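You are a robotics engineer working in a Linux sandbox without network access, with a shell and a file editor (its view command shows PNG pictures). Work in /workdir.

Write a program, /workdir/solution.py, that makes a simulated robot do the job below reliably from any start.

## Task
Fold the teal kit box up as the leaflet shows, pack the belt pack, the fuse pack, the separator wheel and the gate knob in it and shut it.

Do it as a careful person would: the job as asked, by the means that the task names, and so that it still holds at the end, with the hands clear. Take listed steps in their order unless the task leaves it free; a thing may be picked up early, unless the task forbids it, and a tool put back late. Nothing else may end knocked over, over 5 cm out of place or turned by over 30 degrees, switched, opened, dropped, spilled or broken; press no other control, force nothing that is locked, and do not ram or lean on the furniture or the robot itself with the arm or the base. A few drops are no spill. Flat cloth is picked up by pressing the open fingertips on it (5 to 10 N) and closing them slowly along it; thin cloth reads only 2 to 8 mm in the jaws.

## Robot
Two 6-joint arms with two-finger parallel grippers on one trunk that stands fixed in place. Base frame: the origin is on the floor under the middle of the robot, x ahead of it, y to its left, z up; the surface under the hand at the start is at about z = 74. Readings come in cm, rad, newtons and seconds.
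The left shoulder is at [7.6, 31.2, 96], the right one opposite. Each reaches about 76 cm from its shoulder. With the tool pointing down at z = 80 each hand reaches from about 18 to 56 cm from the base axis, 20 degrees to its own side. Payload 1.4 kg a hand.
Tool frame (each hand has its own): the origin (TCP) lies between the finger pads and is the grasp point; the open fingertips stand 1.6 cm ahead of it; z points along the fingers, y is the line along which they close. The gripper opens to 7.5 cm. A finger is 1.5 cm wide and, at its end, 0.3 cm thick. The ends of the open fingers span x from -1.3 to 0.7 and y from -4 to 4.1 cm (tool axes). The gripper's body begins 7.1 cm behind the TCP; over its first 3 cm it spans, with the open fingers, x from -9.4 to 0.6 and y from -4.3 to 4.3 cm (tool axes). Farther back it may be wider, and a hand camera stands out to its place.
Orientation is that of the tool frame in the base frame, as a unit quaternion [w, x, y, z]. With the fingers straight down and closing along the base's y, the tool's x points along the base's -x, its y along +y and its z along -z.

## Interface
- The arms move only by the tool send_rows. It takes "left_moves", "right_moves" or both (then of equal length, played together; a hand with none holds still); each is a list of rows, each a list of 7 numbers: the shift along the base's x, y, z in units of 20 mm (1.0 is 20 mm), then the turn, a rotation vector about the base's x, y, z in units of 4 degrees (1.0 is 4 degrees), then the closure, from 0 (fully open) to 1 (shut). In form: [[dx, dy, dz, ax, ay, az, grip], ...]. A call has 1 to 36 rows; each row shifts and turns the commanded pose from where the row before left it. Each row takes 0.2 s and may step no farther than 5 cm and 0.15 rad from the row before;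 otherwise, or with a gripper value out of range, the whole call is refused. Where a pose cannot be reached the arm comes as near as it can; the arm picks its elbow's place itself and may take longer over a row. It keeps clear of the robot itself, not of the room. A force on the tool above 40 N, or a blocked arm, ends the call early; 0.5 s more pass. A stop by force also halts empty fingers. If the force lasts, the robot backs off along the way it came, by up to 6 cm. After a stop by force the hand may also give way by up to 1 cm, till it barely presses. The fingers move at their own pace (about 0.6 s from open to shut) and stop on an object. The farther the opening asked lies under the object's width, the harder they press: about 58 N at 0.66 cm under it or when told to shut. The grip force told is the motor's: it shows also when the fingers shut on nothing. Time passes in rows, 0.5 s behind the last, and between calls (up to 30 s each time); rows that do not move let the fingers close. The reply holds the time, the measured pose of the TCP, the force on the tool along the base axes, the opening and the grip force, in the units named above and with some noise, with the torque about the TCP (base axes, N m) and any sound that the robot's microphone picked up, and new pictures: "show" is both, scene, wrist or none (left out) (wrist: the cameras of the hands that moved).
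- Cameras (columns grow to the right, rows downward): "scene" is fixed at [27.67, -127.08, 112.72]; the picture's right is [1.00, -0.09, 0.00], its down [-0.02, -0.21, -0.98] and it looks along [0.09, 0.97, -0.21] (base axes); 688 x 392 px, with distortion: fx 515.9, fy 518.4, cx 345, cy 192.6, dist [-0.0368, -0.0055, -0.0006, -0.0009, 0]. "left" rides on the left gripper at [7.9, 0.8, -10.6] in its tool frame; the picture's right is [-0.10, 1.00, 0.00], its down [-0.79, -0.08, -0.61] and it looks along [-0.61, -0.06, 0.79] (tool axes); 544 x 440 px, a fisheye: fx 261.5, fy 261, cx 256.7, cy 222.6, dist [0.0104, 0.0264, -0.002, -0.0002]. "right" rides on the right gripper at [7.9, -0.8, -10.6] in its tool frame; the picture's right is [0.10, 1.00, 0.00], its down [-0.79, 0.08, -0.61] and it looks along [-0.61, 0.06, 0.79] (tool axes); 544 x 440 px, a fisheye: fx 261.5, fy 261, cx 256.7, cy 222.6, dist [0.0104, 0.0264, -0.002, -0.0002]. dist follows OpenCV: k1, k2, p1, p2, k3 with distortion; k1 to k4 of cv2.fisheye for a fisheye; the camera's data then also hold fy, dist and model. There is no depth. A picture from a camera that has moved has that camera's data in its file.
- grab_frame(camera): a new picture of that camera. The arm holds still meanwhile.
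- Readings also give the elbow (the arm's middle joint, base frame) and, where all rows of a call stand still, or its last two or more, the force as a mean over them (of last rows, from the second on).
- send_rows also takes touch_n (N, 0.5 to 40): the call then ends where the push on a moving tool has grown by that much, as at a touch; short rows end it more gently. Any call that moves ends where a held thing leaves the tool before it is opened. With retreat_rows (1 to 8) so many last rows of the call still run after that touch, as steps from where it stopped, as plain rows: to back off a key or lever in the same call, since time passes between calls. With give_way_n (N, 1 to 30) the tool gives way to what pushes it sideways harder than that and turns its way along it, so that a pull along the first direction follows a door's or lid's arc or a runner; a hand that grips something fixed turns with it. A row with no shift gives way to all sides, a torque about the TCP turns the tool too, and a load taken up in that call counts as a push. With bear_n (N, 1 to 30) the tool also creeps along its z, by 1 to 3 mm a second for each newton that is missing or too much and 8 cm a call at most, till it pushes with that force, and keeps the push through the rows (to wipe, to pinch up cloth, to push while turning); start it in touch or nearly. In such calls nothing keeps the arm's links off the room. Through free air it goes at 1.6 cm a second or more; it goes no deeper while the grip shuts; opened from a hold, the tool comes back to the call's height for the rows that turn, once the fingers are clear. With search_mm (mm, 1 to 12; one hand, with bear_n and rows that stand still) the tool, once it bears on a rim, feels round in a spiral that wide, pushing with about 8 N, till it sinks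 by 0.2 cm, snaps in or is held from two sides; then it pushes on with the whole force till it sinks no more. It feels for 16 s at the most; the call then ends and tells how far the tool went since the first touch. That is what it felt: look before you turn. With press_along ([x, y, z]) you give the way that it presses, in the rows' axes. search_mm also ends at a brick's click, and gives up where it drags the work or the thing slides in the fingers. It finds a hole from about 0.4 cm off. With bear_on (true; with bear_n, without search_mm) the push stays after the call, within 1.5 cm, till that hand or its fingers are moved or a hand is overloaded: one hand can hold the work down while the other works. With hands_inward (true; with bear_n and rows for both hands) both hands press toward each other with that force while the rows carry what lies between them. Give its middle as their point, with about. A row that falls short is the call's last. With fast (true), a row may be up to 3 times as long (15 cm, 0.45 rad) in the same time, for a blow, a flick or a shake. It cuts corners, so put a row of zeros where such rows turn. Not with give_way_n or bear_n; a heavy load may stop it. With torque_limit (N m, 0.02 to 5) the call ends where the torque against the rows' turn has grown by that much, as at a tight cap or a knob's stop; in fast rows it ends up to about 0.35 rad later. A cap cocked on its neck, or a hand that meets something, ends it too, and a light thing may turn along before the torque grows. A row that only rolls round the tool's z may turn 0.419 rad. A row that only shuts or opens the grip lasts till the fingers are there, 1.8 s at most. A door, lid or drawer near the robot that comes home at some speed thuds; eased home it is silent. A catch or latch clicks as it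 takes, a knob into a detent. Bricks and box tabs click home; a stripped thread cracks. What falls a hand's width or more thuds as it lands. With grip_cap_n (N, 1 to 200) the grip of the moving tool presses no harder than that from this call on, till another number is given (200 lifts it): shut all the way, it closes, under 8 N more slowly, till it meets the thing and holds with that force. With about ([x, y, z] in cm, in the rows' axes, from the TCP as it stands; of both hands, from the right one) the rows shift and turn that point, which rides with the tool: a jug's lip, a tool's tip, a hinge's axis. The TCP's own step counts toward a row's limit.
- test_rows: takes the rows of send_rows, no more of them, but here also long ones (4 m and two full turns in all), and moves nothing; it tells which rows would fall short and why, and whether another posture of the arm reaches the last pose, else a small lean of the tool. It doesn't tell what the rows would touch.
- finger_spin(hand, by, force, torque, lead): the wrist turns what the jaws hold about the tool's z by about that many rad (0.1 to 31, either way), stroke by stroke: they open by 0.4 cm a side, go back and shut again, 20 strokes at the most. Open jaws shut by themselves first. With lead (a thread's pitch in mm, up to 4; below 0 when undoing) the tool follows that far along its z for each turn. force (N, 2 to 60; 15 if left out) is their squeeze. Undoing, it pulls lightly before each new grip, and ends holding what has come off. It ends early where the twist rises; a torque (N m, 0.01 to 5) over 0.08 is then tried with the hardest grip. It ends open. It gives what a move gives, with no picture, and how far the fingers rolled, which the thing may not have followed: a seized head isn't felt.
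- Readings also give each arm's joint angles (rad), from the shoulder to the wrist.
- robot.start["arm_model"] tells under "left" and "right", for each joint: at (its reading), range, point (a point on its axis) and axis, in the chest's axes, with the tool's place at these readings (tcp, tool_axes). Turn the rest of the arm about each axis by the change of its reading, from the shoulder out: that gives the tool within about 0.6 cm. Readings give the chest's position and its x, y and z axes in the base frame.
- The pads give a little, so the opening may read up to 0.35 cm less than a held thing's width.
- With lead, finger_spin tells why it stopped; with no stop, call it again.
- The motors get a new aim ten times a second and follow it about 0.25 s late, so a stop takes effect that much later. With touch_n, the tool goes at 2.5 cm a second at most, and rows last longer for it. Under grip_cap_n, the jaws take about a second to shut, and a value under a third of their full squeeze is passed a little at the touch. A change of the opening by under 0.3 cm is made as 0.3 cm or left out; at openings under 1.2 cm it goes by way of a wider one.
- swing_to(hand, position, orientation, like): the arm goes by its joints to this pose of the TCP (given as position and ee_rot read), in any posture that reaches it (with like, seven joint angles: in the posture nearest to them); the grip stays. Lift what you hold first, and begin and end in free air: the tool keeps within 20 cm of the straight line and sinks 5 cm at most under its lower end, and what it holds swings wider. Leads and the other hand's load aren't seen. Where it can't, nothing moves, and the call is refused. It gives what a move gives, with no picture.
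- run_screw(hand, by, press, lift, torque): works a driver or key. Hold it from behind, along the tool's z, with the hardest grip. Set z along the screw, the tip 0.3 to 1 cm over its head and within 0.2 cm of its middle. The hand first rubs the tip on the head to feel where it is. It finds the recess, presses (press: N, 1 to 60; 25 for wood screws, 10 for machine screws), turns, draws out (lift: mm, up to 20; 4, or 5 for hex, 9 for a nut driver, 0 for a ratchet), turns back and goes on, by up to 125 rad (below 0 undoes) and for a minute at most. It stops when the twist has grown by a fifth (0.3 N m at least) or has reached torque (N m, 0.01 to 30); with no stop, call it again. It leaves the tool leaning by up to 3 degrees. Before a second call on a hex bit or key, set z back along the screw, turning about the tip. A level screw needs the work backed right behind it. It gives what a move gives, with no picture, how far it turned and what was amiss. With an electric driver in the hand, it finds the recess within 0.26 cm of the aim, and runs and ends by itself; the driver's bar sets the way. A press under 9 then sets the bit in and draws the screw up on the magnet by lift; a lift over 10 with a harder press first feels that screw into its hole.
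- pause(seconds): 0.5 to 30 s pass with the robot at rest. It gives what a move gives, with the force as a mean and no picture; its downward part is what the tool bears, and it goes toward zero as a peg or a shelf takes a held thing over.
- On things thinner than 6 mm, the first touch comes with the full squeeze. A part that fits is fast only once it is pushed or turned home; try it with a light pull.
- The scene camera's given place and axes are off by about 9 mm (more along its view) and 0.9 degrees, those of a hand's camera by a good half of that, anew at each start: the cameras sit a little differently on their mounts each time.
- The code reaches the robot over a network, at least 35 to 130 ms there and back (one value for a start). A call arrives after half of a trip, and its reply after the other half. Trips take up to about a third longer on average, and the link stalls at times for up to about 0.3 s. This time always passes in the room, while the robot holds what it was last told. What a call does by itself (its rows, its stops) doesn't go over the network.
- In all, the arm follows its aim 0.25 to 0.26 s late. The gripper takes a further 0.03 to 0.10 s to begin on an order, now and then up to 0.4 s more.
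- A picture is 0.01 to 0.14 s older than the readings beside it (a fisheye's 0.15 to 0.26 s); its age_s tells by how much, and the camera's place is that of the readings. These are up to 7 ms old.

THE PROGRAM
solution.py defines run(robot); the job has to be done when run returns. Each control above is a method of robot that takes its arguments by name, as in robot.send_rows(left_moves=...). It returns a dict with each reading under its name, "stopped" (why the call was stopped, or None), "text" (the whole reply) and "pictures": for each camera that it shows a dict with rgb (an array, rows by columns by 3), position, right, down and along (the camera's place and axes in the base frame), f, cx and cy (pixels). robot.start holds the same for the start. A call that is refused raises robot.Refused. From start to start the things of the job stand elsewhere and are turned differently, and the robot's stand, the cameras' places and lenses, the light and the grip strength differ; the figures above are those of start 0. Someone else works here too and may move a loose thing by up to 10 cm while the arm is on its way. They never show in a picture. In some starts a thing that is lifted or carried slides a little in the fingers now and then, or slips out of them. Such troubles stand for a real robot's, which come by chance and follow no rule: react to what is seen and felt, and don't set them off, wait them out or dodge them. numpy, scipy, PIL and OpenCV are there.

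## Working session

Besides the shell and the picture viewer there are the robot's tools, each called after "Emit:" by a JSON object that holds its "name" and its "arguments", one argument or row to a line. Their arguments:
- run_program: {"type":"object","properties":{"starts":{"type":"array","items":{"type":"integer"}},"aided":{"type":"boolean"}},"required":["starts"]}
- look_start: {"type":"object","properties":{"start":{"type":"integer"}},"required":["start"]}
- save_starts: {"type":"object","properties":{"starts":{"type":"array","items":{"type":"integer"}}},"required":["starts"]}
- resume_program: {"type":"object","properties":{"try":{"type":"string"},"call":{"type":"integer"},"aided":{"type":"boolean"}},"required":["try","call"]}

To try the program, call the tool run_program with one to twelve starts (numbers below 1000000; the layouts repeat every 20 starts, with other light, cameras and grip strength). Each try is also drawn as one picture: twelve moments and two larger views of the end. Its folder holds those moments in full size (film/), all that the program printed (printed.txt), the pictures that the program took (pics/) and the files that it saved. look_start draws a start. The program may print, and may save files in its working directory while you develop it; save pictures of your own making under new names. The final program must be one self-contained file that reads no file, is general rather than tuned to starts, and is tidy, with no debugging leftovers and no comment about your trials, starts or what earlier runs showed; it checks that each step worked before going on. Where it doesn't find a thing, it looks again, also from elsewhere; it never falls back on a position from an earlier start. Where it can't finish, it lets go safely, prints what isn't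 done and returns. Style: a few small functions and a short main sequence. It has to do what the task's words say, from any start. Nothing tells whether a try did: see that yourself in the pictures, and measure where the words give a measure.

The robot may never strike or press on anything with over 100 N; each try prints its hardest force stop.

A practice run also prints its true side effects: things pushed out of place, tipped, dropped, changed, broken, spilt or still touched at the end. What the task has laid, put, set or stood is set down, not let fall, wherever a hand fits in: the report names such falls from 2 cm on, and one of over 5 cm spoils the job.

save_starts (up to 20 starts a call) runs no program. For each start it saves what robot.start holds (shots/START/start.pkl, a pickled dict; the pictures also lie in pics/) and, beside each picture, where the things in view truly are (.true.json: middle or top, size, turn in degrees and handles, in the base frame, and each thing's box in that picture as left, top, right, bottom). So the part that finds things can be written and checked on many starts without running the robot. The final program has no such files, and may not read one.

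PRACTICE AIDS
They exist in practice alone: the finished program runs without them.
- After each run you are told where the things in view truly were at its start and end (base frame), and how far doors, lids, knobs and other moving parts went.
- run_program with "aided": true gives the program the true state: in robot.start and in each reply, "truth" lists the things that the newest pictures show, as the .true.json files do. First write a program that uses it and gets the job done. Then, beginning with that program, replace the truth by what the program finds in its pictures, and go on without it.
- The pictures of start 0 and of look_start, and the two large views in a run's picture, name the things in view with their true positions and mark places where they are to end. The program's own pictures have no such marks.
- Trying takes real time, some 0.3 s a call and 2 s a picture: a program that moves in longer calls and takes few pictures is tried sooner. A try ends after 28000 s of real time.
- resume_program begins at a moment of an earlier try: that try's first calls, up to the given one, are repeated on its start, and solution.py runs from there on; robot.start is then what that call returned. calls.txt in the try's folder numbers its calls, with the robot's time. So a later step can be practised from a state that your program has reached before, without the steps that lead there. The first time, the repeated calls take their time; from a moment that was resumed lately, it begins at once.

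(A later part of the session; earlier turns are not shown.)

```bash
cd /workdir/dev; cat p3_rig.py; cat p8_main.py; cat dbg.py; cat mk.py; cat e42.py
```

```text
# ---------------------------------------------------------------- moving and looking

TIP = np.array([0.3, 0, 1.6])  # the end of the shut fingers, in the tool frame
OPEN, SHUT = 0.0, 1.0


def closure(gap):
    return float(np.clip(1 - gap / 7.5, 0, 1))


def hand_at(tip, yaw=0, lean=(0, 0)):
    """Tool pose with the fingers' end at `tip`. At yaw 0 the camera is toward -x; the wrist leans toward `lean`."""
    tilt = twist(np.r_[0, 0, 0, -lean[1], lean[0], 0])
    return shift(tip) @ tilt @ turn(Z, yaw) @ turn(Y, 180) @ shift(-TIP)


def finger_at(tip, yaw, lean, side, gap=7.5):
    """As hand_at, for the end of one open finger: the one on this side (+1 or -1) along the tool's y."""
    return hand_at(tip, yaw, lean) @ shift(0, -side * (gap / 2 + 0.15), 0)


class Rig:
    """The robot, moved in true coordinates."""

    def __init__(self, robot):
        self.robot, self.now = robot, robot.start
        self.belief = Belief(robot.start)
        self.aim = {hand: read_pose(self.now, hand) for hand in HANDS}
        self.goal = dict(self.aim)
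        self.push = {hand: np.zeros(3) for hand in HANDS}
        self.grip = {hand: closure(self.now[hand + "_grip_width"]) for hand in HANDS}
        self.adrift = set()  # the hands whose aim is only roughly known, since a move ended early
        self.clicks = 0

    @property
    def box(self):
        return self.belief.box()

    def angle(self, crease):
        return self.belief.angles()[crease]

    def pose(self, hand):
        """Where the tool truly is."""
        return self.belief.error(hand, read_joints(self.now, hand)) @ read_pose(self.now, hand)

    def tip(self, hand, side=0):
        """Where the fingers' end is, or that of the finger on one side, in the box frame."""
        return apply(inv(self.box) @ self.pose(hand), TIP + side * (self.now[hand + "_grip_width"] / 2 + 0.15) * Y)

    def rows(self, hand, poses, pushes, grips):
        """Rows of (aim, true pose, force, closure): the aim is what the arm is told for that pose and force.

        At the end of its reach the wrist leans toward the shoulder by as much as it has to.
        """
        arm, q, rows = self.belief.arms[hand], read_joints(self.now, hand), []
        for pose, push, grip in zip(poses, pushes, grips):
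            tip, last = apply(pose, TIP), q
            for lean in range(30):
                leaning, q = turn(unit(np.cross(tip - arm.points[0], Z)), lean, tip) @ pose, last
                for _ in range(2):
                    q, miss = arm.solve(inv(self.belief.error(hand, q)) @ leaning, q)
                if miss < 0.1 and q[2] > 35:
                    break
            else:
                raise Failed(f"a place is out of the {hand} arm's reach")
            rows.append((arm.lead(q, push) @ inv(self.belief.error(hand, q)) @ leaning, leaning, push, grip))
        return rows

    def move(self, paths, speed=10, grip=None, push=None, carrying=False, **options):
        """Takes hands through lists of true poses in step, at `speed` cm/s.

        `grip` and `push` give a hand's closure and force: one for all of its poses, or one for each.
        """
        ends = {hand: [pose @ shift(TIP) for pose in [self.goal[hand], *path]] for hand, path in paths.items()}
        steps = {hand: np.array([between(a, b) for a, b in zip(way, way[1:])]) for hand, way in ends.items()}
        pushes = {hand: np.vstack([self.push[hand], np.broadcast_to((push or {}).get(hand, 0), (len(path), 3))])
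                  for hand, path in paths.items()}
        cm, deg = 0.2 * speed, min(0.6 * speed + 2, 7)
        counts = np.max([np.linalg.norm(steps[hand][:, :3], axis=1) / cm + np.linalg.norm(np.diff(pushes[hand], axis=0), axis=1) / 2.5
                         for hand in paths] + [np.linalg.norm(step[:, 3:], axis=1) / deg for step in steps.values()], 0)
        legs = [(leg, (i + 1) / n) for leg, n in enumerate(np.ceil(counts + 1e-6).astype(int)) for i in range(n)]
        rows = {}
        for hand, path in paths.items():
            poses = [moved(ends[hand][leg], t * steps[hand][leg]) @ shift(-TIP) for leg, t in legs]
            forces = [(1 - t) * pushes[hand][leg] + t * pushes[hand][leg + 1] for leg, t in legs]
            grips = np.broadcast_to((grip or {}).get(hand, self.grip[hand]), len(path))
            rows[hand] = self.rows(hand, poses, forces, [grips[leg] for leg, _ in legs])
        first = 0
        while first < len(legs):
            held = {hand: (self.aim[hand], self.goal[hand], self.push[hand], self.grip[hand]) for hand in HANDS}
            stop = self.send({hand: rows[hand][first:first + 36] for hand in rows}, **options)
            first += stop or 36
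            if stop and not self.now["stopped"]:
                raise Amiss("a pose could not be reached")
            if stop:
                harmless = "held thing left" in self.now["text"] and not carrying  # card that slid in the jaws
                held.update({hand: rows[hand][first - 1] for hand in rows})
                self.restore({hand: row for hand, row in held.items() if harmless or hand not in rows})
                if not harmless:
                    raise Amiss("a move was stopped")

    def restore(self, rows):
        """Takes hands back to the rows they were at: a stop sets all aims to where the hands are."""
        for _ in range(5):
            if not self.send({hand: [(moved(self.aim[hand], t * between(self.aim[hand], aim)), *rest) for t in np.arange(1, 9) / 8]
                              for hand, (aim, *rest) in rows.items()}):
                return
        raise Amiss("a move was stopped")

    def send(self, rows, **options):
        """Plays rows. Tells in which row it was stopped or fell short, or 0."""
        if not rows:
            return 0
        moves = {hand + "_moves": [[*(between(a[0], b[0]) / [2, 2, 2, 4, 4, 4]).tolist(), float(b[3])]
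                                   for a, b in zip([[self.aim[hand]]] + way, way)] for hand, way in rows.items()}
        self.now = self.robot.send_rows(**moves, **options)
        self.clicks += self.now["text"].count("click")
        row = re.search(r"row (\d+)", self.now["text"])
        stop = int(row[1]) if row else int(bool(self.now["stopped"]))
        for hand, way in rows.items():
            self.aim[hand], self.goal[hand], self.push[hand], self.grip[hand] = way[stop - 1]
        self.adrift.update(HANDS if stop else ())
        for hand in HANDS if self.now["stopped"] else ():
            self.aim[hand], self.goal[hand], self.push[hand] = read_pose(self.now, hand), self.pose(hand), np.zeros(3)
        return stop

    def go(self, hand, *poses, grip=None, push=(0, 0, 0), **options):
        """Takes one hand through poses, with forces, in the box frame."""
        self.move({hand: [self.box @ pose for pose in poses]}, grip=None if grip is None else {hand: grip},
                  push={hand: np.array(push) @ self.box[:3, :3].T}, **options)

    def play(self, hand, way, speed):
        """As go, for a list of (pose, closure, force)."""
        poses, grips, pushes = zip(*way)
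        self.go(hand, *poses, grip=grips, push=pushes, speed=speed)

    def wait(self, seconds):
        self.now = self.robot.pause(seconds=seconds)
        self.clicks += self.now["text"].count("click")

    def view(self, hand):
        self.wait(0.5)
        return View(hand, self.robot.grab_frame(camera=hand)["pictures"][hand], self.now)

    def look(self, hand):
        """Corrects the belief by a new picture."""
        self.belief.loosen(0.3, 0.7)
        if self.belief.see(self.view(hand), WIDE_SEARCH) is False:
            raise Amiss("the box is not as expected")

    def press(self, hand, pose, force):
        """Presses down at a pose that just touches, with at least so many newtons."""
        push, height = 0.4 * force, apply(pose, TIP)[2]
        for _ in range(4):
            self.go(hand, shift(0, 0, -0.2) @ pose, push=-push * Z, speed=4)
            lacking = force - self.now[hand + "_force"][2]
            if self.tip(hand)[2] < height - 1.3:
                raise Amiss("there is nothing under the fingers")
            if lacking < 1:
                break
            push += min(0.7 * lacking + 1, 6)

    def headroom(self, hand):
        """The height at which a hand passes over the card. The lid is on the left hand's side."""
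        return max(8.5, (edge_points(self.belief.angles())[:, 2].max() + 2.5) * (hand == "left"))

    def park(self, *hands):
        """Takes hands up and out to their own sides, one after the other."""
        for hand in hands:
            s, pose = OUTWARD[hand], self.goal[hand]
            _, y, z = apply(pose, TIP)
            height = max(z, TABLE + (self.headroom(hand) if s * y < 24 else 8.5))
            up = shift(0, 0, height - z) @ pose
            rests = [hand_at((36, 30 * s, z), -50 * s, (0, 12 * s)) for z in (max(height, TABLE + 11), TABLE + 11)]
            self.move({hand: [up, shift(0, 8 * s * (s * y < 12), 0) @ up, *rests]}, speed=14)
            if hand in self.adrift:
                self.adrift.remove(hand)
                self.now = self.robot.swing_to(
                    hand=hand, position=self.aim[hand][:3, 3].tolist(), like=list(self.now[hand + "_joint angles"]),
                    orientation=np.roll(Rotation.from_matrix(self.aim[hand][:3, :3]).as_quat(), 1).tolist())
                note(self, "resync", [hand])  # dbg

    def withdraw(self):
        """Breaks off: lets go of any card between the fingers and parks the hands, the one that holds it down last."""
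        hands = sorted(HANDS, key=lambda hand: -self.push[hand][2])
        for hand in hands * 3:
            with contextlib.suppress(Amiss):
                width = self.now[hand + "_grip_width"]
                if self.grip[hand] == SHUT and 0.15 < width < 2.5:
                    self.move({hand: [self.goal[hand]] * 4}, grip={hand: closure(width + 1.5)}, grip_cap_n=200)
                if hand in hands:
                    self.park(hand)
                    hands.remove(hand)

    @contextlib.contextmanager
    def trying(self):
        """Withdraws the hands from a try that goes amiss."""
        try:
            yield
        except Amiss as why:
            print(f"Again: {why}.")
            self.withdraw()


# ---------------------------------------------------------------- the job

def fold_up(rig, bench):
    """The leaflet's steps up to the standing back wall. The box is slid to where the hands reach each crease."""
    fold(rig, bench, "far side", (bench.far, -11.5), (84, 108))
    fold(rig, bench, "near side", (bench.near, -11.5), (84, 108))
    for half, place in ("near", (bench.near, -11.5)), ("far", (bench.far, -9)):
        for end in "back", "front":
            fold(rig, bench, f"{half} {end} ear", place, (72, 112))
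    lock_front(rig, bench)
    fold(rig, bench, "far wing", (bench.far, -9), (90, 115))
    fold(rig, bench, "near wing", (bench.near, -10.5), (90, 115))
    fold(rig, bench, "flap", (39.5, -10.5), (55, 90))
    work_lid(rig, bench, raise_back, lambda: rig.angle("back") > 30, "the back wall does not stay up")


def shut(rig, bench):
    work_lid(rig, bench, tuck_flap, lambda: min(map(rig.angle, LID)) > 82, "the lid does not stay shut")


def job(rig, bench):  # dbg
    fold_up(rig, bench)  # dbg
    for name in THINGS:  # dbg
        pack(rig, bench, name)  # dbg
        mark(rig, bench, name[:4])  # dbg
    shut(rig, bench)  # dbg


def run(robot):
    rig = Rig(robot)
    left = ["fold the box", *(f"pack the {name}" for name in THINGS), "shut the lid"]
    try:
        bench = survey(rig)
        fold_up(rig, bench)
        left.pop(0)
        for name in THINGS:
            pack(rig, bench, name)
            left.pop(0)
        shut(rig, bench)
        print("The box is folded, packed and shut.")
    except Exception as why:
        print(f"Giving up: {why}. Not done: {', '.join(left)}.")
        with contextlib.suppress(Failed, robot.Refused):
            rig.withdraw()


# ---- development helpers
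import pickle, time
np.set_printoptions(precision=2, suppress=True, linewidth=170)
TRUE_NAMES = {"front wall": "front", "wall top": "rim", "inner wall": "inner", "back wall": "back", "lid": "lid", "lid flap": "flap",
              "left side": "near side", "right side": "far side", "left lid wing": "near wing", "right lid wing": "far wing",
              "left front ear": "near front ear", "right front ear": "far front ear", "left back ear": "near back ear", "right back ear": "far back ear"}

def true_angles(truth):
    return {TRUE_NAMES[t["name"][13:]]: t["now"] for t in truth or [] if t["name"][13:] in TRUE_NAMES and "now" in t}

def true_box(truth):
    for t in truth or []:
        if t["name"] == "teal kit box":
            return t["centre"], t["yaw"], t.get("tilt")

def overlay(belief, view, x=None, scale=1):
    im = cv2.resize(view.picture["rgb"][..., ::-1], None, fx=scale, fy=scale, interpolation=cv2.INTER_CUBIC)
    x = belief.x if x is None else x
    poses = panel_poses(belief.angles(x)); stack = np.array(list(poses.values()))[EDGE_PANEL]
    pts = np.einsum("nij,nj->ni", stack[:, :3, :3], EDGE_POINTS) + stack[:, :3, 3]
    C = inv(belief.camera(view, x)) @ belief.box(x)
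    vis = first_hit(poses, inv(C)[:3, 3], pts) > 0.99
    for p, cut in zip(project(view.picture, apply(C, pts[vis])), EDGE_CUT[vis]):
        cv2.circle(im, tuple(np.int32((p + .5) * scale - .5)), 1, (0, 0, 255) if cut else (255, 0, 255), -1)
    return im

class Logged:
    """Records every call for offline study."""
    def __init__(self, robot):
        self._r, self.start, self.Refused = robot, robot.start, robot.Refused
        self.log = [("start", {}, robot.start)]
        self.angles, self.boxtrue, self.n = true_angles(robot.start.get("truth")), true_box(robot.start.get("truth")), 0
        self.marks = {}; self.n0 = 0; self.shown = {}; self.told = {}; self.skip = set()
    def __getattr__(self, name):
        def call(**kw):
            r = getattr(self._r, name)(**kw)
            self.n += 1
            self.log.append((name, kw, r))
            if r.get("pictures"):
                self.fresh = true_angles(r.get("truth")); self.angles.update(self.fresh); self.boxtrue = true_box(r.get("truth")) or self.boxtrue
            odd = [x for x in r.get("text", "").split("\n") if x and not x.startswith(("left_", "right_", "time_s", "chest", "left joints", "right joints", "taken", "stops so far"))]
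            if odd or r.get("stopped"): print("   !", self.n + self.n0, [x[:150].replace("out of reach, approached as far as the arm can", "") for x in odd] or r.get("stopped"))
            return r
        return call

def vec(v, n=1): return '(' + ' '.join('%g' % (round(float(x), n) + 0) for x in v) + ')'

def note(rig, tag, hands=HANDS, cam=None, side=0, gap=7.5):
    R = rig.robot
    s = "%3d %-10s" % (R.n + getattr(R, "n0", 0), tag)
    for h in hands:
        P = TIP + [0, side * (rig.now[h + "_grip_width"] / 2 + .15), 0]
        aim, tip = apply(inv(rig.box) @ rig.goal[h], P), apply(inv(rig.box) @ rig.pose(h), P)
        s += " %s %s off %s F %s" % (h[0], vec(tip), vec(tip - aim), vec(rig.box[:3, :3].T @ rig.now[h + "_force"], 0))
    if cam:
        for c in cam.split() if R.start.get('truth') or STATE else (): R.grab_frame(camera=c)
        s += " | " + " ".join("%s=%.0f" % ("".join(w[:2] for w in k.split()), v) for k, v in R.angles.items() if abs(v - R.told.get(k, 0)) > 2.5) + " " + str(R.boxtrue and vec([*R.boxtrue[0][:2], R.boxtrue[1], R.boxtrue[2] or 0]))
        R.told.update({k: v for k, v in R.angles.items() if abs(v - R.told.get(k, 0)) > 2.5})
    print(s)

def short(k): return "".join(w[:2] for w in k.split())

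def compare(rig, tag):
    R = rig.robot; B = rig.belief; A = B.angles()
    show = [k for k in CREASES if abs(R.angles.get(k, 0) - A[k]) > 2.5 or abs(A[k] - R.shown.get(k, 0)) > 3]
    R.shown.update({k: A[k] for k in show})
    print("%3d %-8s t %.0f box %s true %s |" % (R.n + R.n0, tag, rig.now["time_s"], vec(B.place), R.boxtrue and vec([*R.boxtrue[0][:2], R.boxtrue[1]])),
          " ".join("%s %.0f/%.0f" % (short(k), R.angles.get(k, 0), A[k]) for k in show), "|", *SEEN[-3:])
    SEEN.clear()

def note_things(rig, bench, seen):
    T = {t["name"]: t for t in rig.robot.log[-1][2].get("truth") or []}
    print("%3d things" % (rig.robot.n + rig.robot.n0), *["%s d%.1f (%.1f %.1f %.0f) %s" % (n[:4], d, x, y, a, vec(np.array([x, y]) - T[n]["centre"][:2]) if n in T else "") for d, n, x, y, a in seen])

def mark(rig, bench, name):
    """Remembers the state for resume_program."""
    R = rig.robot; bench = R.bench = bench or R.bench
    n = R.n + R.n0
    R.marks[name] = pickle.loads(pickle.dumps(dict(n=n, x=rig.belief.x, cov=rig.belief.cov, loose=rig.belief.loose, aim=rig.aim, grip=rig.grip, goal=rig.goal, push=rig.push, clicks=rig.clicks,
                         skip=R.skip, angles=R.angles, model={"arm_model": R.model["arm_model"], "chest position": R.model["chest position"]}, bench=bench.__dict__)))
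    print("@", name, n)

def restore(rig, state):
    rig.belief.x, rig.belief.cov, rig.belief.loose = state["x"], state["cov"], state["loose"]
    rig.aim, rig.grip, rig.goal, rig.push, rig.clicks = (state[k] for k in ("aim", "grip", "goal", "push", "clicks"))
    bench = Bench.__new__(Bench); bench.__dict__.update(state["bench"])
    return bench

_print = print
def print(*a, **k):
    _print(*a, **k, file=_out, flush=True) if QUIET else _print(*a, **k)
    if QUIET and str(a[0]).startswith(("Again", "FAILED", "DONE")): _print(*a, **k)
QUIET = False

def run(robot):
    import base64, zlib, traceback
    global QUIET, _out; QUIET = True; _out = open("out.txt", "w")
    R = Logged(robot)
    R.model = robot.start
    state = STATE and pickle.loads(zlib.decompress(base64.b64decode(STATE)))
    if state:
        R.model = state["model"]; R.start = dict(robot.start, **R.model); R.n0 = state["n"]; R.angles = dict(state["angles"]); R.skip = state.get("skip", set())
    rig = Rig(R)
    try:
        bench = restore(rig, state) if state else survey(rig)
        if not state: compare(rig, "survey"); mark(rig, bench, "survey")
        R.bench = bench
        main(rig, bench)
        print("DONE")
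    except Exception as why:
        print("FAILED", [f"{f.name}:{f.lineno}" for f in traceback.extract_tb(why.__traceback__)], repr(why))
    finally:
        for _, _, r in R.log:
            for p in r.get("pictures", {}).values(): p["rgb"] = cv2.imencode(".png", p["rgb"])[1] if p["rgb"].ndim == 3 else p["rgb"]
        pickle.dump(R.log, open("log.pkl", "wb")); pickle.dump(R.marks, open("marks.pkl", "wb"))

SEEN = []
#!/usr/bin/env python3
"""mk.py experiment.py [run mark]"""
import sys, glob, pickle, os, re
os.chdir('/workdir/dev')
from lg import rundir
src=''.join(open(f).read() for f in sorted(glob.glob('p[0-8]_*.py')))+open('dbg.py').read()+'\n\n'+open(sys.argv[1]).read()
state=None
if len(sys.argv)>2:
    a=sys.argv[2].split(':'); d=rundir(a[0], int(a[1]) if len(a)>1 else None)
    state=pickle.load(open(d+'/marks.pkl','rb'))[sys.argv[3]]; print('resume',os.path.basename(d),state['n'])
import base64,zlib
src+='\nSTATE = '+repr(state and base64.b64encode(zlib.compress(pickle.dumps(state))).decode())+'\n'
compile(src,'solution.py','exec')
open('/workdir/solution.py','w').write(src)
def main(rig, bench):
    hold(rig, "left", hand_at((-0.3, 4.6, CARD), 55, (-5, 27)), 22)
    stand_sides(rig)
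    raise_bent_front(rig)
    rig.play("right", [astride(*polar(3.4, a) + (-0.68, 5.49) - polar(0.3, a + 90), 0.7, lean, (0, -4))
                       for a, slack, lean in ((195, 0.8, 15), (210, 0.4, 11), (225, 0, 7.5))]
             + [pinching(3.3, 2), pinching(3.2, 1.3)], 2)
    N = lambda t: note(rig, f"{t} w{rig.now['right_grip_width']} g{rig.now['right_finger_force']}", ["right"], side=1, cam="left") or print("     ", rig.robot.angles["rim"], rig.robot.angles["inner"], rig.robot.angles["front"])
    for gap, z in (2.6, 1.3), (2.2, 1.5), (1.8, 1.8), (1.4, 2.2), (0.9, 2.8):
        rig.play("right", [pinching(gap, z, 2)] * 2, 1)
    N("pinch")
    rig.go("right", *[pinching(0.9, 2.8)[0]] * 6, grip=SHUT, grip_cap_n=10); N("cap10")
    for z, push in (2.4, 4), (2.0, 7), (1.6, 9), (1.2, 11):
        rig.go("right", pinching(0.9, z)[0], push=-push * Z, speed=1); N(f"z{z}")
    rig.go("right", *[pinching(0.9, 1.0)[0]] * 5, push=-8 * Z, grip_cap_n=4); N("cap4")
    rig.go("right", *[pinching(0.9, 0.6)[0]] * 5, push=-4 * Z, grip=closure(1.5), grip_cap_n=200); N("open")
    rig.go("right", *[pinching(1, z)[0] for z in (1.2, 1.2, 8)], grip=0.6, speed=5); N("up")
```

```bash
cd /workdir/dev; cat p1_geometry.py p2_belief.py
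```

```text
import contextlib
import itertools
import re

import cv2
import numpy as np
from scipy import ndimage
from scipy.spatial.transform import Rotation

HANDS = ("left", "right")
OTHER = {"left": "right", "right": "left"}
OUTWARD = {"left": 1, "right": -1}  # each hand's own side, along y
TABLE = 74.0  # height of the bench; lengths are in cm and angles in degrees throughout
CARD = 0.15  # half the card's thickness


class Failed(Exception):
    """A step that could not be done."""


class Amiss(Failed):
    """A try that has to be broken off, and may be made again."""


# ---------------------------------------------------------------- poses (4 x 4 matrices)

X, Y, Z = np.eye(3)


def turn(axis, deg, at=(0, 0, 0)):
    """Rotation about the unit vector `axis` through the point `at`."""
    k = np.array([[0, -axis[2], axis[1]], [axis[2], 0, -axis[0]], [-axis[1], axis[0], 0]])
    a = np.radians(deg)
    t = np.eye(4)
    t[:3, :3] += np.sin(a) * k + (1 - np.cos(a)) * k @ k
    t[:3, 3] = at - t[:3, :3] @ at
    return t


def shift(*v):
    t = np.eye(4)
    t[:3, 3] = np.hstack(v)
    return t


def twist(v):
    """Pose from a shift and a rotation vector."""
    angle = np.linalg.norm(v[3:])
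    return shift(v[:3]) @ turn(v[3:] / max(angle, 1e-12), angle)


def frame(position, axes):
    t = shift(position)
    t[:3, :3] = Rotation.from_matrix(np.array(axes, float).T).as_matrix()
    return t


def apply(t, points):
    return np.asarray(points, float) @ t[:3, :3].T + t[:3, 3]


def between(a, b):
    """Shift and rotation vector that lead from pose a to pose b."""
    return np.r_[b[:3, 3] - a[:3, 3], Rotation.from_matrix(b[:3, :3] @ a[:3, :3].T).as_rotvec(degrees=True)]


def moved(a, step):
    b = twist(np.r_[0, 0, 0, step[3:]]) @ a
    b[:3, 3] = a[:3, 3] + step[:3]
    return b


inv = np.linalg.inv


def unit(v):
    return v / np.maximum(np.linalg.norm(v, axis=-1, keepdims=True), 1e-9)


def polar(radius, angle):
    return radius * np.array([np.cos(np.radians(angle)), np.sin(np.radians(angle))])


# ---------------------------------------------------------------- the arms

JOINTS = [0, 1, 3, 4, 5, 6]
# What the readings may be off by: joint zeros, sag per N m, the arm's foot, the camera's mount.
ARM_ERRORS = np.r_[1, 2, 2, 3, 2, 2, 0.1, 0.15, 0.6, 1, 0.8, 0.5, 0.4, 0.4, 0.8, 0.1, 0.55, 0.55, 0.55, 0.6, 0.6, 0.6]
JOINT_SPRINGS = np.array([5, 5, 5, 0.175, 0.175, 0.175])  # N m for each degree that a joint is off its aim
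LINK_MASSES = np.array([1.47, 0.98, 0.47, 0.4, 0.6])


class Arm:
    def __init__(self, start, hand):
        model, chest = start["arm_model"][hand], np.array(start["chest position"])
        self.zero = np.degrees(model["at"])[JOINTS]
        self.limits = np.degrees(model["range"])[JOINTS] + (2, -2)
        self.points = np.array(model["point"])[JOINTS] + chest
        self.axes = unit(np.array(model["axis"])[JOINTS])
        self.tool = frame(model["tcp"] + chest, model["tool_axes"])

    def chain(self, q):
        """Tool pose, joint places and joint axes as the robot reads them at the joint angles q."""
        t, points, axes = np.eye(4), [], []
        for axis, point, change in zip(self.axes, self.points, q - self.zero):
            points.append(apply(t, point))
            axes.append(t[:3, :3] @ axis)
            t = t @ turn(axis, change, point)
        return t @ self.tool, np.array(points), np.array(axes)

    def error(self, q, errors):
        """The transform from the tool's read pose to its true one."""
        tool, points, axes = self.chain(q)
        weights = np.vstack([(points[1:5] + points[2:]) / 2, apply(tool, (-3.5, 0, -9))])
        torque = [0.098 * LINK_MASSES[j:] @ np.cross(weights[j:] - points[j + 1], -Z) @ axes[j + 1] for j in range(4)]
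        true = self.chain(q + errors[:6] + np.r_[0, errors[6:10] * torque, 0])[0]
        foot = shift(self.points[0])
        return foot @ twist(errors[10:16]) @ inv(foot) @ true @ inv(tool)

    def lead(self, q, force):
        """The transform by which the aim has to lead the tool for it to push with this force."""
        tool, points, axes = self.chain(q)
        torque = np.cross(axes, apply(tool, (0, 0, 1.5)) - points) @ force / 100
        return self.chain(q + torque / JOINT_SPRINGS)[0] @ inv(tool)

    def solve(self, pose, q):
        """Joint angles near q for a read pose, and how far they miss it."""
        for _ in range(30):
            tool, points, axes = self.chain(q)
            miss = between(tool, pose) * [1, 1, 1, 0.3, 0.3, 0.3]
            if np.linalg.norm(miss) < 0.02:
                break
            jacobian = np.vstack([np.radians(np.cross(axes, tool[:3, 3] - points).T), 0.3 * axes.T])
            step = np.linalg.solve(jacobian.T @ jacobian + 2e-4 * np.eye(6), jacobian.T @ miss)
            q = np.clip(q + step * min(1, 30 / np.abs(step).max()), *self.limits.T)
        return q, np.linalg.norm(miss)


# ---------------------------------------------------------------- the box
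# Box frame: origin in the middle of the floor, x toward the far side wall, y toward the lid.

def both_halves(half):
    return half + [(-x, y) for x, y in half[::-1]]


def box_panels():
    """Each panel's parent, a point on its crease, the crease's axis and its outline in the flat blank."""
    panels = {
        "floor": (None, None, None, both_halves([(9.65, -8.17), (9.65, 8.17)])),
        "front": ("floor", (0, -8.17, 0), -X, both_halves([(9.65, -13.66), (9.65, -8.17)])),
        "rim": ("front", (0, -13.66, 0), -X, both_halves([(9.4, -14.34), (9.4, -13.66)])),
        "inner": ("rim", (0, -14.34, 0), -X, both_halves([(9.1, -19.6), (9.4, -14.34)])),
        "back": ("floor", (0, 8.17, 0), X, both_halves([(9.6, 8.17), (9.6, 13.66)])),
        "lid": ("back", (0, 13.66, 0), X, both_halves([(9.24, 13.66), (9.24, 28.96)])),
        "flap": ("lid", (0, 28.96, 0), X, both_halves([(8.7, 28.96), (7.5, 33.55)])),
    }
    side = [(9.65, -7.8), (15.15, -7.8), (15.15, 7.8), (9.65, 7.8)]
    ear = [(9.95, 7.8), (14.96, 7.8), (14.96, 11.78), (14, 13.75), (9.95, 13.75)]
    wing = [(9.24, 14.2), (10.6, 14.8), (11.9, 16), (12.96, 17.6), (13.86, 19.5), (13.86, 26.4), (9.24, 28.25)]
    for name, s in (("near", -1), ("far", 1)):
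        panels[name + " side"] = ("floor", (9.65 * s, 0, 0), -s * Y, [(s * x, y) for x, y in side][::s])
        panels[name + " wing"] = ("lid", (9.24 * s, 0, 0), -s * Y, [(s * x, y) for x, y in wing][::s])
        for end, e in (("front", -1), ("back", 1)):
            outline = [(s * x, e * y) for x, y in ear][::s * e]
            panels[f"{name} {end} ear"] = (name + " side", (0, 7.8 * e, 0), e * X, outline)
    return panels


PANELS = box_panels()
CREASES = list(PANELS)[1:]


def panel_poses(angles):
    """For each panel, the transform from the flat blank to the box frame."""
    poses = {"floor": np.eye(4)}
    for name in CREASES:
        parent, at, axis, _ = PANELS[name]
        poses[name] = poses[parent] @ turn(axis, angles.get(name, 0), at)
    return poses


def hanging_on(creases):
    """The panels that these creases move."""
    children = [name for name in CREASES if PANELS[name][0] in creases]
    return [*creases, *hanging_on(children)] if children else list(creases)


def edge_samples():
    """Points along all panel edges, with outward normals, panel numbers and whether the edge is a cut one."""
    rows = []
    for number, (_, _, _, outline) in enumerate(PANELS.values()):
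        for a, b in zip(np.array(outline), np.roll(outline, -1, 0)):
            length, along = np.linalg.norm(b - a), unit(b - a)
            for t in np.arange(0.35, length - 0.25, 0.5):
                p, normal = a + t * along, np.array([along[1], -along[0]])
                joined = any(cv2.pointPolygonTest(np.float32(o[3]), tuple(p + 0.03 * normal), False) > 0
                             for o in PANELS.values())
                rows.append([*p, 0, *normal, 0, number, not joined])
    rows = np.array(rows)
    return rows[:, :3], rows[:, 3:6], rows[:, 6].astype(int), rows[:, 7] > 0


EDGE_POINTS, EDGE_NORMALS, EDGE_PANEL, EDGE_CUT = edge_samples()


def edge_points(angles, inset=0):
    """The points along the panels' edges, in the box frame."""
    poses = np.array(list(panel_poses(angles).values()))[EDGE_PANEL]
    return np.einsum("nij,nj->ni", poses[:, :3, :3], EDGE_POINTS - inset * EDGE_NORMALS) + poses[:, :3, 3]


def first_hit(poses, eye, points):
    """Where the rays from eye through points first meet the card, in units of the way to the points."""
    nearest = np.full(len(points), np.inf)
    for name, pose in poses.items():
        back = inv(pose)
        e, p = apply(back, eye), apply(back, points)
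        t = e[2] / (e[2] - p[:, 2] + 1e-12)
        hit = (e + t[:, None] * (p - e))[:, :2]
        corners = np.array(PANELS[name][3])
        normals = (np.roll(corners, -1, 0) - corners)[:, ::-1] * [1, -1]
        inside = (hit @ normals.T < (corners * normals).sum(1)).all(1) & (t > 0)
        nearest[inside] = np.minimum(nearest, t)[inside]
    return nearest


# ---------------------------------------------------------------- pictures

def project(picture, points):
    """Pixels of points given in the camera's frame."""
    k = picture["dist"]
    r = np.hypot(points[..., 0], points[..., 1]) + 1e-9
    a = np.arctan2(r, points[..., 2])
    if picture["model"] == "fisheye":
        radius = a * np.polyval([k[3], k[2], k[1], k[0], 1], np.minimum(a, 1.6) ** 2)
    else:
        a = np.tan(np.minimum(a, 1.0))
        radius = a * np.polyval([k[4], k[1], k[0], 1], a ** 2)
    return points[..., :2] * (radius / r)[..., None] * [picture["f"], picture["fy"]] + [picture["cx"], picture["cy"]]


def sample(image, pixels):
    return ndimage.map_coordinates(image, [pixels[..., 1], pixels[..., 0]], order=1)


def fingertip_pixels(images):
    """The two open fingertips, from several pictures of one hand camera: only the fingers stay dark in all."""
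    value = cv2.GaussianBlur(np.max([image.max(-1) for image in images], 0).astype(np.float32), (0, 0), 0.6)
    level = (np.percentile(value[240:330, 100:420], 15) + np.percentile(value[120:200, 120:400], 10)) / 2
    dark = cv2.resize(value, None, fx=4, fy=4, interpolation=cv2.INTER_CUBIC) < level
    labels = cv2.connectedComponents(dark[:1200].astype(np.uint8))[1]
    tips = []
    for left in (440, 1160):
        strip = labels[:, left:left + 480]
        rows, columns = np.nonzero(strip == np.bincount(strip[1040:1160].ravel(), minlength=2)[1:].argmax() + 1)
        top = rows < rows.min() + 12
        tips.append([columns[top].mean() + left, rows[top].mean()])
    return (np.array(tips) - 1.5) / 4


# ---------------------------------------------------------------- what is known of arms and box

ARM_PART = {hand: slice(22 * i, 22 * i + 22) for i, hand in enumerate(HANDS)}
BOX_PART, CREASE_PART, PLAY_PART = slice(44, 47), slice(47, 47 + len(CREASES)), slice(-6, None)
PLAY = np.r_[0.08, 0.08, 0.08, 0.2, 0.2, 0.2]  # what a single picture's pose is off by, beyond the arm's errors
WIDE_SEARCH, CLOSE_SEARCH = (40, 28, 20, 14, 9, 6, 4, 3), (20, 13, 8, 5, 3)  # pixels, in turn
SEEN_TIPS = np.array([[0.55, -3.85, 1.35], [0.55, 3.85, 1.35]])  # in the tool frame


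class View:
    """A hand camera's picture with the arm's readings."""

    def __init__(self, hand, picture, readings):
        self.hand, self.picture = hand, picture
        self.q = read_joints(readings, hand)
        self.tool = read_pose(readings, hand)
        self.camera = frame(picture["position"], [picture[axis] for axis in ("right", "down", "along")])
        self.rgb = cv2.GaussianBlur(picture["rgb"].astype(np.float32), (0, 0), 0.6)
        self.chroma, self.value = self.rgb[..., 1] - self.rgb[..., 0], self.rgb.max(-1)
        self.white = np.percentile(self.value[::4, ::4], 90)


def read_joints(readings, hand):
    return np.degrees(readings[hand + "_joint angles"])[JOINTS]


def read_pose(readings, hand):
    return frame(readings[hand + "_position"], Rotation.from_quat(np.roll(readings[hand + "_ee_rot"], -1)).as_matrix().T)


def box_at(x, y, yaw):
    return shift(x, y, TABLE + CARD) @ turn(Z, yaw)


class Belief:
    """A Kalman filter over both arms' errors, the box's place and its crease angles, fed with edges in pictures."""

    def __init__(self, start):
        self.arms = {hand: Arm(start, hand) for hand in HANDS}
        spread = np.r_[ARM_ERRORS, ARM_ERRORS, 3, 3, 5, np.full(len(CREASES), 0.1), PLAY]
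        self.x, self.cov = np.zeros(len(spread)), np.diag(spread ** 2)
        self.x[BOX_PART] = 40, -5, 0
        self.loose = np.zeros(len(CREASES), bool)  # the creases that are neither flat nor locked

    @property
    def place(self):
        return self.x[BOX_PART].copy()

    def box(self, x=None):
        return box_at(*(self.x if x is None else x)[BOX_PART])

    def angles(self, x=None):
        return dict(zip(CREASES, (self.x if x is None else x)[CREASE_PART]))

    def error(self, hand, q, x=None):
        return self.arms[hand].error(q, (self.x if x is None else x)[ARM_PART[hand]])

    def camera(self, view, x=None):
        x = self.x if x is None else x
        return self.error(view.hand, view.q, x) @ view.camera @ twist(x[ARM_PART[view.hand]][16:]) @ twist(x[PLAY_PART])

    def loosen(self, cm, deg):
        """The box may have moved by about so much, and its loose panels by a little."""
        self.cov[BOX_PART, BOX_PART] += np.diag([cm, cm, deg]) ** 2
        self.cov[CREASE_PART, CREASE_PART] += np.diag(self.loose * min(2 * deg, 3)) ** 2

    def expect(self, crease, angle, spread):
        self.reset(CREASE_PART.start + CREASES.index(crease), angle, spread)
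        self.loose[CREASES.index(crease)] = spread > 1

    def reset(self, i, mean, spread):
        self.x[i], self.cov[i], self.cov[:, i] = mean, 0, 0
        self.cov[i, i] = spread ** 2

    def jacobian(self, function, x, indices):
        value = function(x)
        jacobian = np.zeros(value.shape + x.shape)
        for i in indices:
            nudged = x.copy()
            nudged[i] += 1e-3
            jacobian[..., i] = (function(nudged) - value) * 1e3
        return value, jacobian

    def solve(self, x, jacobian, residual, weight):
        """One Gauss-Newton step from x: the new mean and covariance."""
        prior = inv(self.cov)
        cov = inv(prior + jacobian.T @ (jacobian * weight[:, None]))
        return x + cov @ (jacobian.T @ (weight * residual) + prior @ (self.x - x)), cov

    def see_fingertips(self, views):
        """Fixes where the camera sits on its hand."""
        view, part = views[0], ARM_PART[views[0].hand]
        tips = fingertip_pixels([v.picture["rgb"] for v in views]).ravel()
        mount = np.mean([inv(v.tool) @ v.camera for v in views], 0)
        x = self.x
        for _ in range(3):
            pixels, jacobian = self.jacobian(
                lambda s: project(view.picture, apply(inv(mount @ twist(s[part][16:])), SEEN_TIPS)).ravel(),
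                x, range(part.start + 16, part.stop))
            x, cov = self.solve(x, jacobian, tips - pixels, np.full(4, 0.4 ** -2))
        self.x, self.cov = x, cov

    def outline(self, view, x):
        """Where the camera should see teal end: places in the blank, panel numbers, pixels and outward directions."""
        poses = panel_poses(self.angles(x))
        stack = np.array(list(poses.values()))[EDGE_PANEL]
        to_camera = inv(self.camera(view, x)) @ self.box(x)
        eye = inv(to_camera)[:3, 3]
        points = edge_points(self.angles(x))
        normals, faces = np.einsum("nij,nj->ni", stack[:, :3, :3], EDGE_NORMALS), stack[:, :3, 2]
        sight = unit(eye - points)
        outward = np.cross(np.cross(faces, normals), sight)
        outward = unit(outward * np.sign((outward * normals).sum(1))[:, None])
        face = CARD * np.sign((np.where(EDGE_CUT[:, None], sight, outward) * faces).sum(1))[:, None]
        inner, close, outer = (np.isfinite(first_hit(poses, eye, points + d * outward)) for d in (-0.4, 0.15, 0.4))
        shown = EDGE_CUT & (first_hit(poses, eye, points + 0.05 * normals) > 0.998)
        band = 2 * CARD * (sight * normals).sum(1) / np.linalg.norm(eye - points, axis=1) * view.picture["f"]
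        bare = shown & (band > 1.4) & (points[:, 2] > 1)  # the brown cut face shows, wide enough to be told from teal
        own = np.flatnonzero(~close & ~outer & (shown & inner | ~EDGE_CUT) | bare & inner)
        seen = np.r_[own, np.flatnonzero(bare & close & outer)]
        sign = np.where(np.arange(len(seen)) < len(own), 1, -1)[:, None]
        points = points[seen] + sign * (face * faces)[seen]
        pixels = project(view.picture, apply(to_camera, points))
        normals = unit(project(view.picture, apply(to_camera, points + 0.05 * sign * outward[seen])) - pixels)
        return np.c_[EDGE_POINTS[seen] + sign * face[seen] * Z, np.ones(len(seen))], EDGE_PANEL[seen], pixels, normals

    def fit(self, view, widths, ignored=()):
        """Fits the box's outline to a picture, searching so many pixels far in turn. Changes nothing."""
        for i, spread in enumerate(PLAY):
            self.reset(i - 6, 0, spread)
        x, everything = self.x.copy(), np.arange(len(self.x))
        for width in widths:
            flat, panel, pixels, normals = self.outline(view, x)
            offset, found, due = find_edges(view, pixels, normals, width)
            counted = ~np.isin(panel, [list(PANELS).index(name) for name in ignored])
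            found, due = found & counted, due & counted
            flat, panel, normals = flat[found], panel[found], normals[found]
            targets = (pixels[found] * normals).sum(1) + offset[found]

            def places(s):
                return inv(self.camera(view, s)) @ self.box(s) @ np.array(list(panel_poses(self.angles(s)).values()))

            poses, changes = self.jacobian(places, x, np.r_[everything[ARM_PART[view.hand]], everything[44:]])

            def across(p):
                return (project(view.picture, np.einsum("nij,nj->ni", p[panel, :3], flat)) * normals).sum(1)

            now = across(poses)
            jacobian = np.array([(across(poses + 1e-3 * changes[..., i]) - now) * 1e3 for i in everything]).T
            start, scale = x, max(0.7, width / 5)
            for _ in range(4):
                residual = targets - now - jacobian @ (x - start)
                x, cov = self.solve(x, jacobian, residual, 0.5 / (scale ** 2 + residual ** 2))
        return x, cov, int((np.abs(residual) < 1.2).sum()), int(due.sum())

    def see(self, view, widths=CLOSE_SEARCH, ignored=()):
        """Takes in a picture if it shows the box about as expected. Tells whether it does; None if it cannot tell."""
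        x, cov, matched, due = self.fit(view, widths, ignored)
        SEEN.append(f"{matched}/{due}")  # dbg
        if matched > max(25, 0.6 * due):
            self.x, self.cov = x, cov
            return True
        return False if due > 60 else None

    def find(self, view, cm=12, deg=36, ignored=()):
        """As see, for a box that may be this far from where it was."""
        teal, lit = view.chroma / (view.value + 15), view.value > 0.36 * view.white
        evidence = cv2.GaussianBlur(np.float32(teal > 0.15) - np.float32((teal < 0.05) & lit), (0, 0), 2)
        points = edge_points(self.angles(), 0.6)[::5]
        shifts = np.array(list(itertools.product(np.arange(-cm, cm + 1, 1.5), repeat=2)))
        to_camera, before, guesses = inv(self.camera(view)), (self.x.copy(), self.cov.copy()), []
        for turned in range(-deg, deg + 1, 4):
            place = self.place + (0, 0, turned)
            tried = apply(box_at(*place), points) + np.c_[shifts, np.zeros(len(shifts))][:, None]
            score = sample(evidence, project(view.picture, apply(to_camera, tried))).sum(1)
            guesses.append((score.max(), *(place + (*shifts[score.argmax()], 0))))
        for i, mean, spread in zip(range(BOX_PART.start, BOX_PART.stop), max(guesses)[1:], (6, 6, 10)):
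            self.reset(i, mean, spread)
        if max(guesses)[0] > 0.25 * len(points) and self.see(view, WIDE_SEARCH, ignored):
            return True
        self.x, self.cov = before
        return False

    def agreement(self, view, x):
        """How many points of the outline a picture bears out, less half of those it should and does not."""
        offset, found, due = find_edges(view, *self.outline(view, x)[2:], 5)
        near = found * np.exp(-(offset / 3) ** 2)
        return near.sum() - 0.5 * (due * (1 - near)).sum()

    def measure(self, view, creases, choices):
        """Finds the box in a picture, and which of the choices of angles some creases have. Tells whether it did."""
        unsure = hanging_on(creases)
        if not (self.see(view, WIDE_SEARCH, unsure) or self.find(view, ignored=unsure)):
            return False
        states = np.tile(self.x, (len(choices), 1))
        states[:, [CREASE_PART.start + CREASES.index(crease) for crease in creases]] = choices
        for crease, angle in zip(creases, choices[np.argmax([self.agreement(view, x) for x in states])]):
            self.expect(crease, angle, 6)
        return self.see(view)


def find_edges(view, pixels, normals, width):
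    """Along each normal: the offset at which teal ends, whether it was found and whether it was due."""
    steps = np.arange(-width - 3, width + 3.1, 0.5)
    line = pixels[:, None] + normals[:, None] * steps[:, None]
    along = normals[:, None, ::-1] * [1.5, -1.5]
    chroma, value = (sum(sample(image, line + k * along) for k in (-1, 0, 1)) / 3 for image in (view.chroma, view.value))
    teal, lit = chroma / (value + 15), value > 0.36 * view.white
    drop = (chroma[:, 4:-8] - chroma[:, 8:-4]) / view.white
    steps, rows = steps[6:-6], np.arange(len(line))
    score = drop * ((teal[:, :-12] > 0.18) & (np.minimum(teal[:, 8:-4], teal[:, 12:]) < 0.14) & lit[:, 9:-3])
    best = (score * np.exp(-(steps / width) ** 2)).argmax(1).clip(1, len(steps) - 2)
    a, b, c = (drop[rows, best + i] for i in (-1, 0, 1))
    offset = steps[best] + 0.5 * np.clip(0.5 * (a - c) / np.minimum(a - 2 * b + c, -1e-6), -1, 1)
    return offset, score[rows, best] > 0.05, (lit | (teal > 0.2)).mean(1) > 0.8
```

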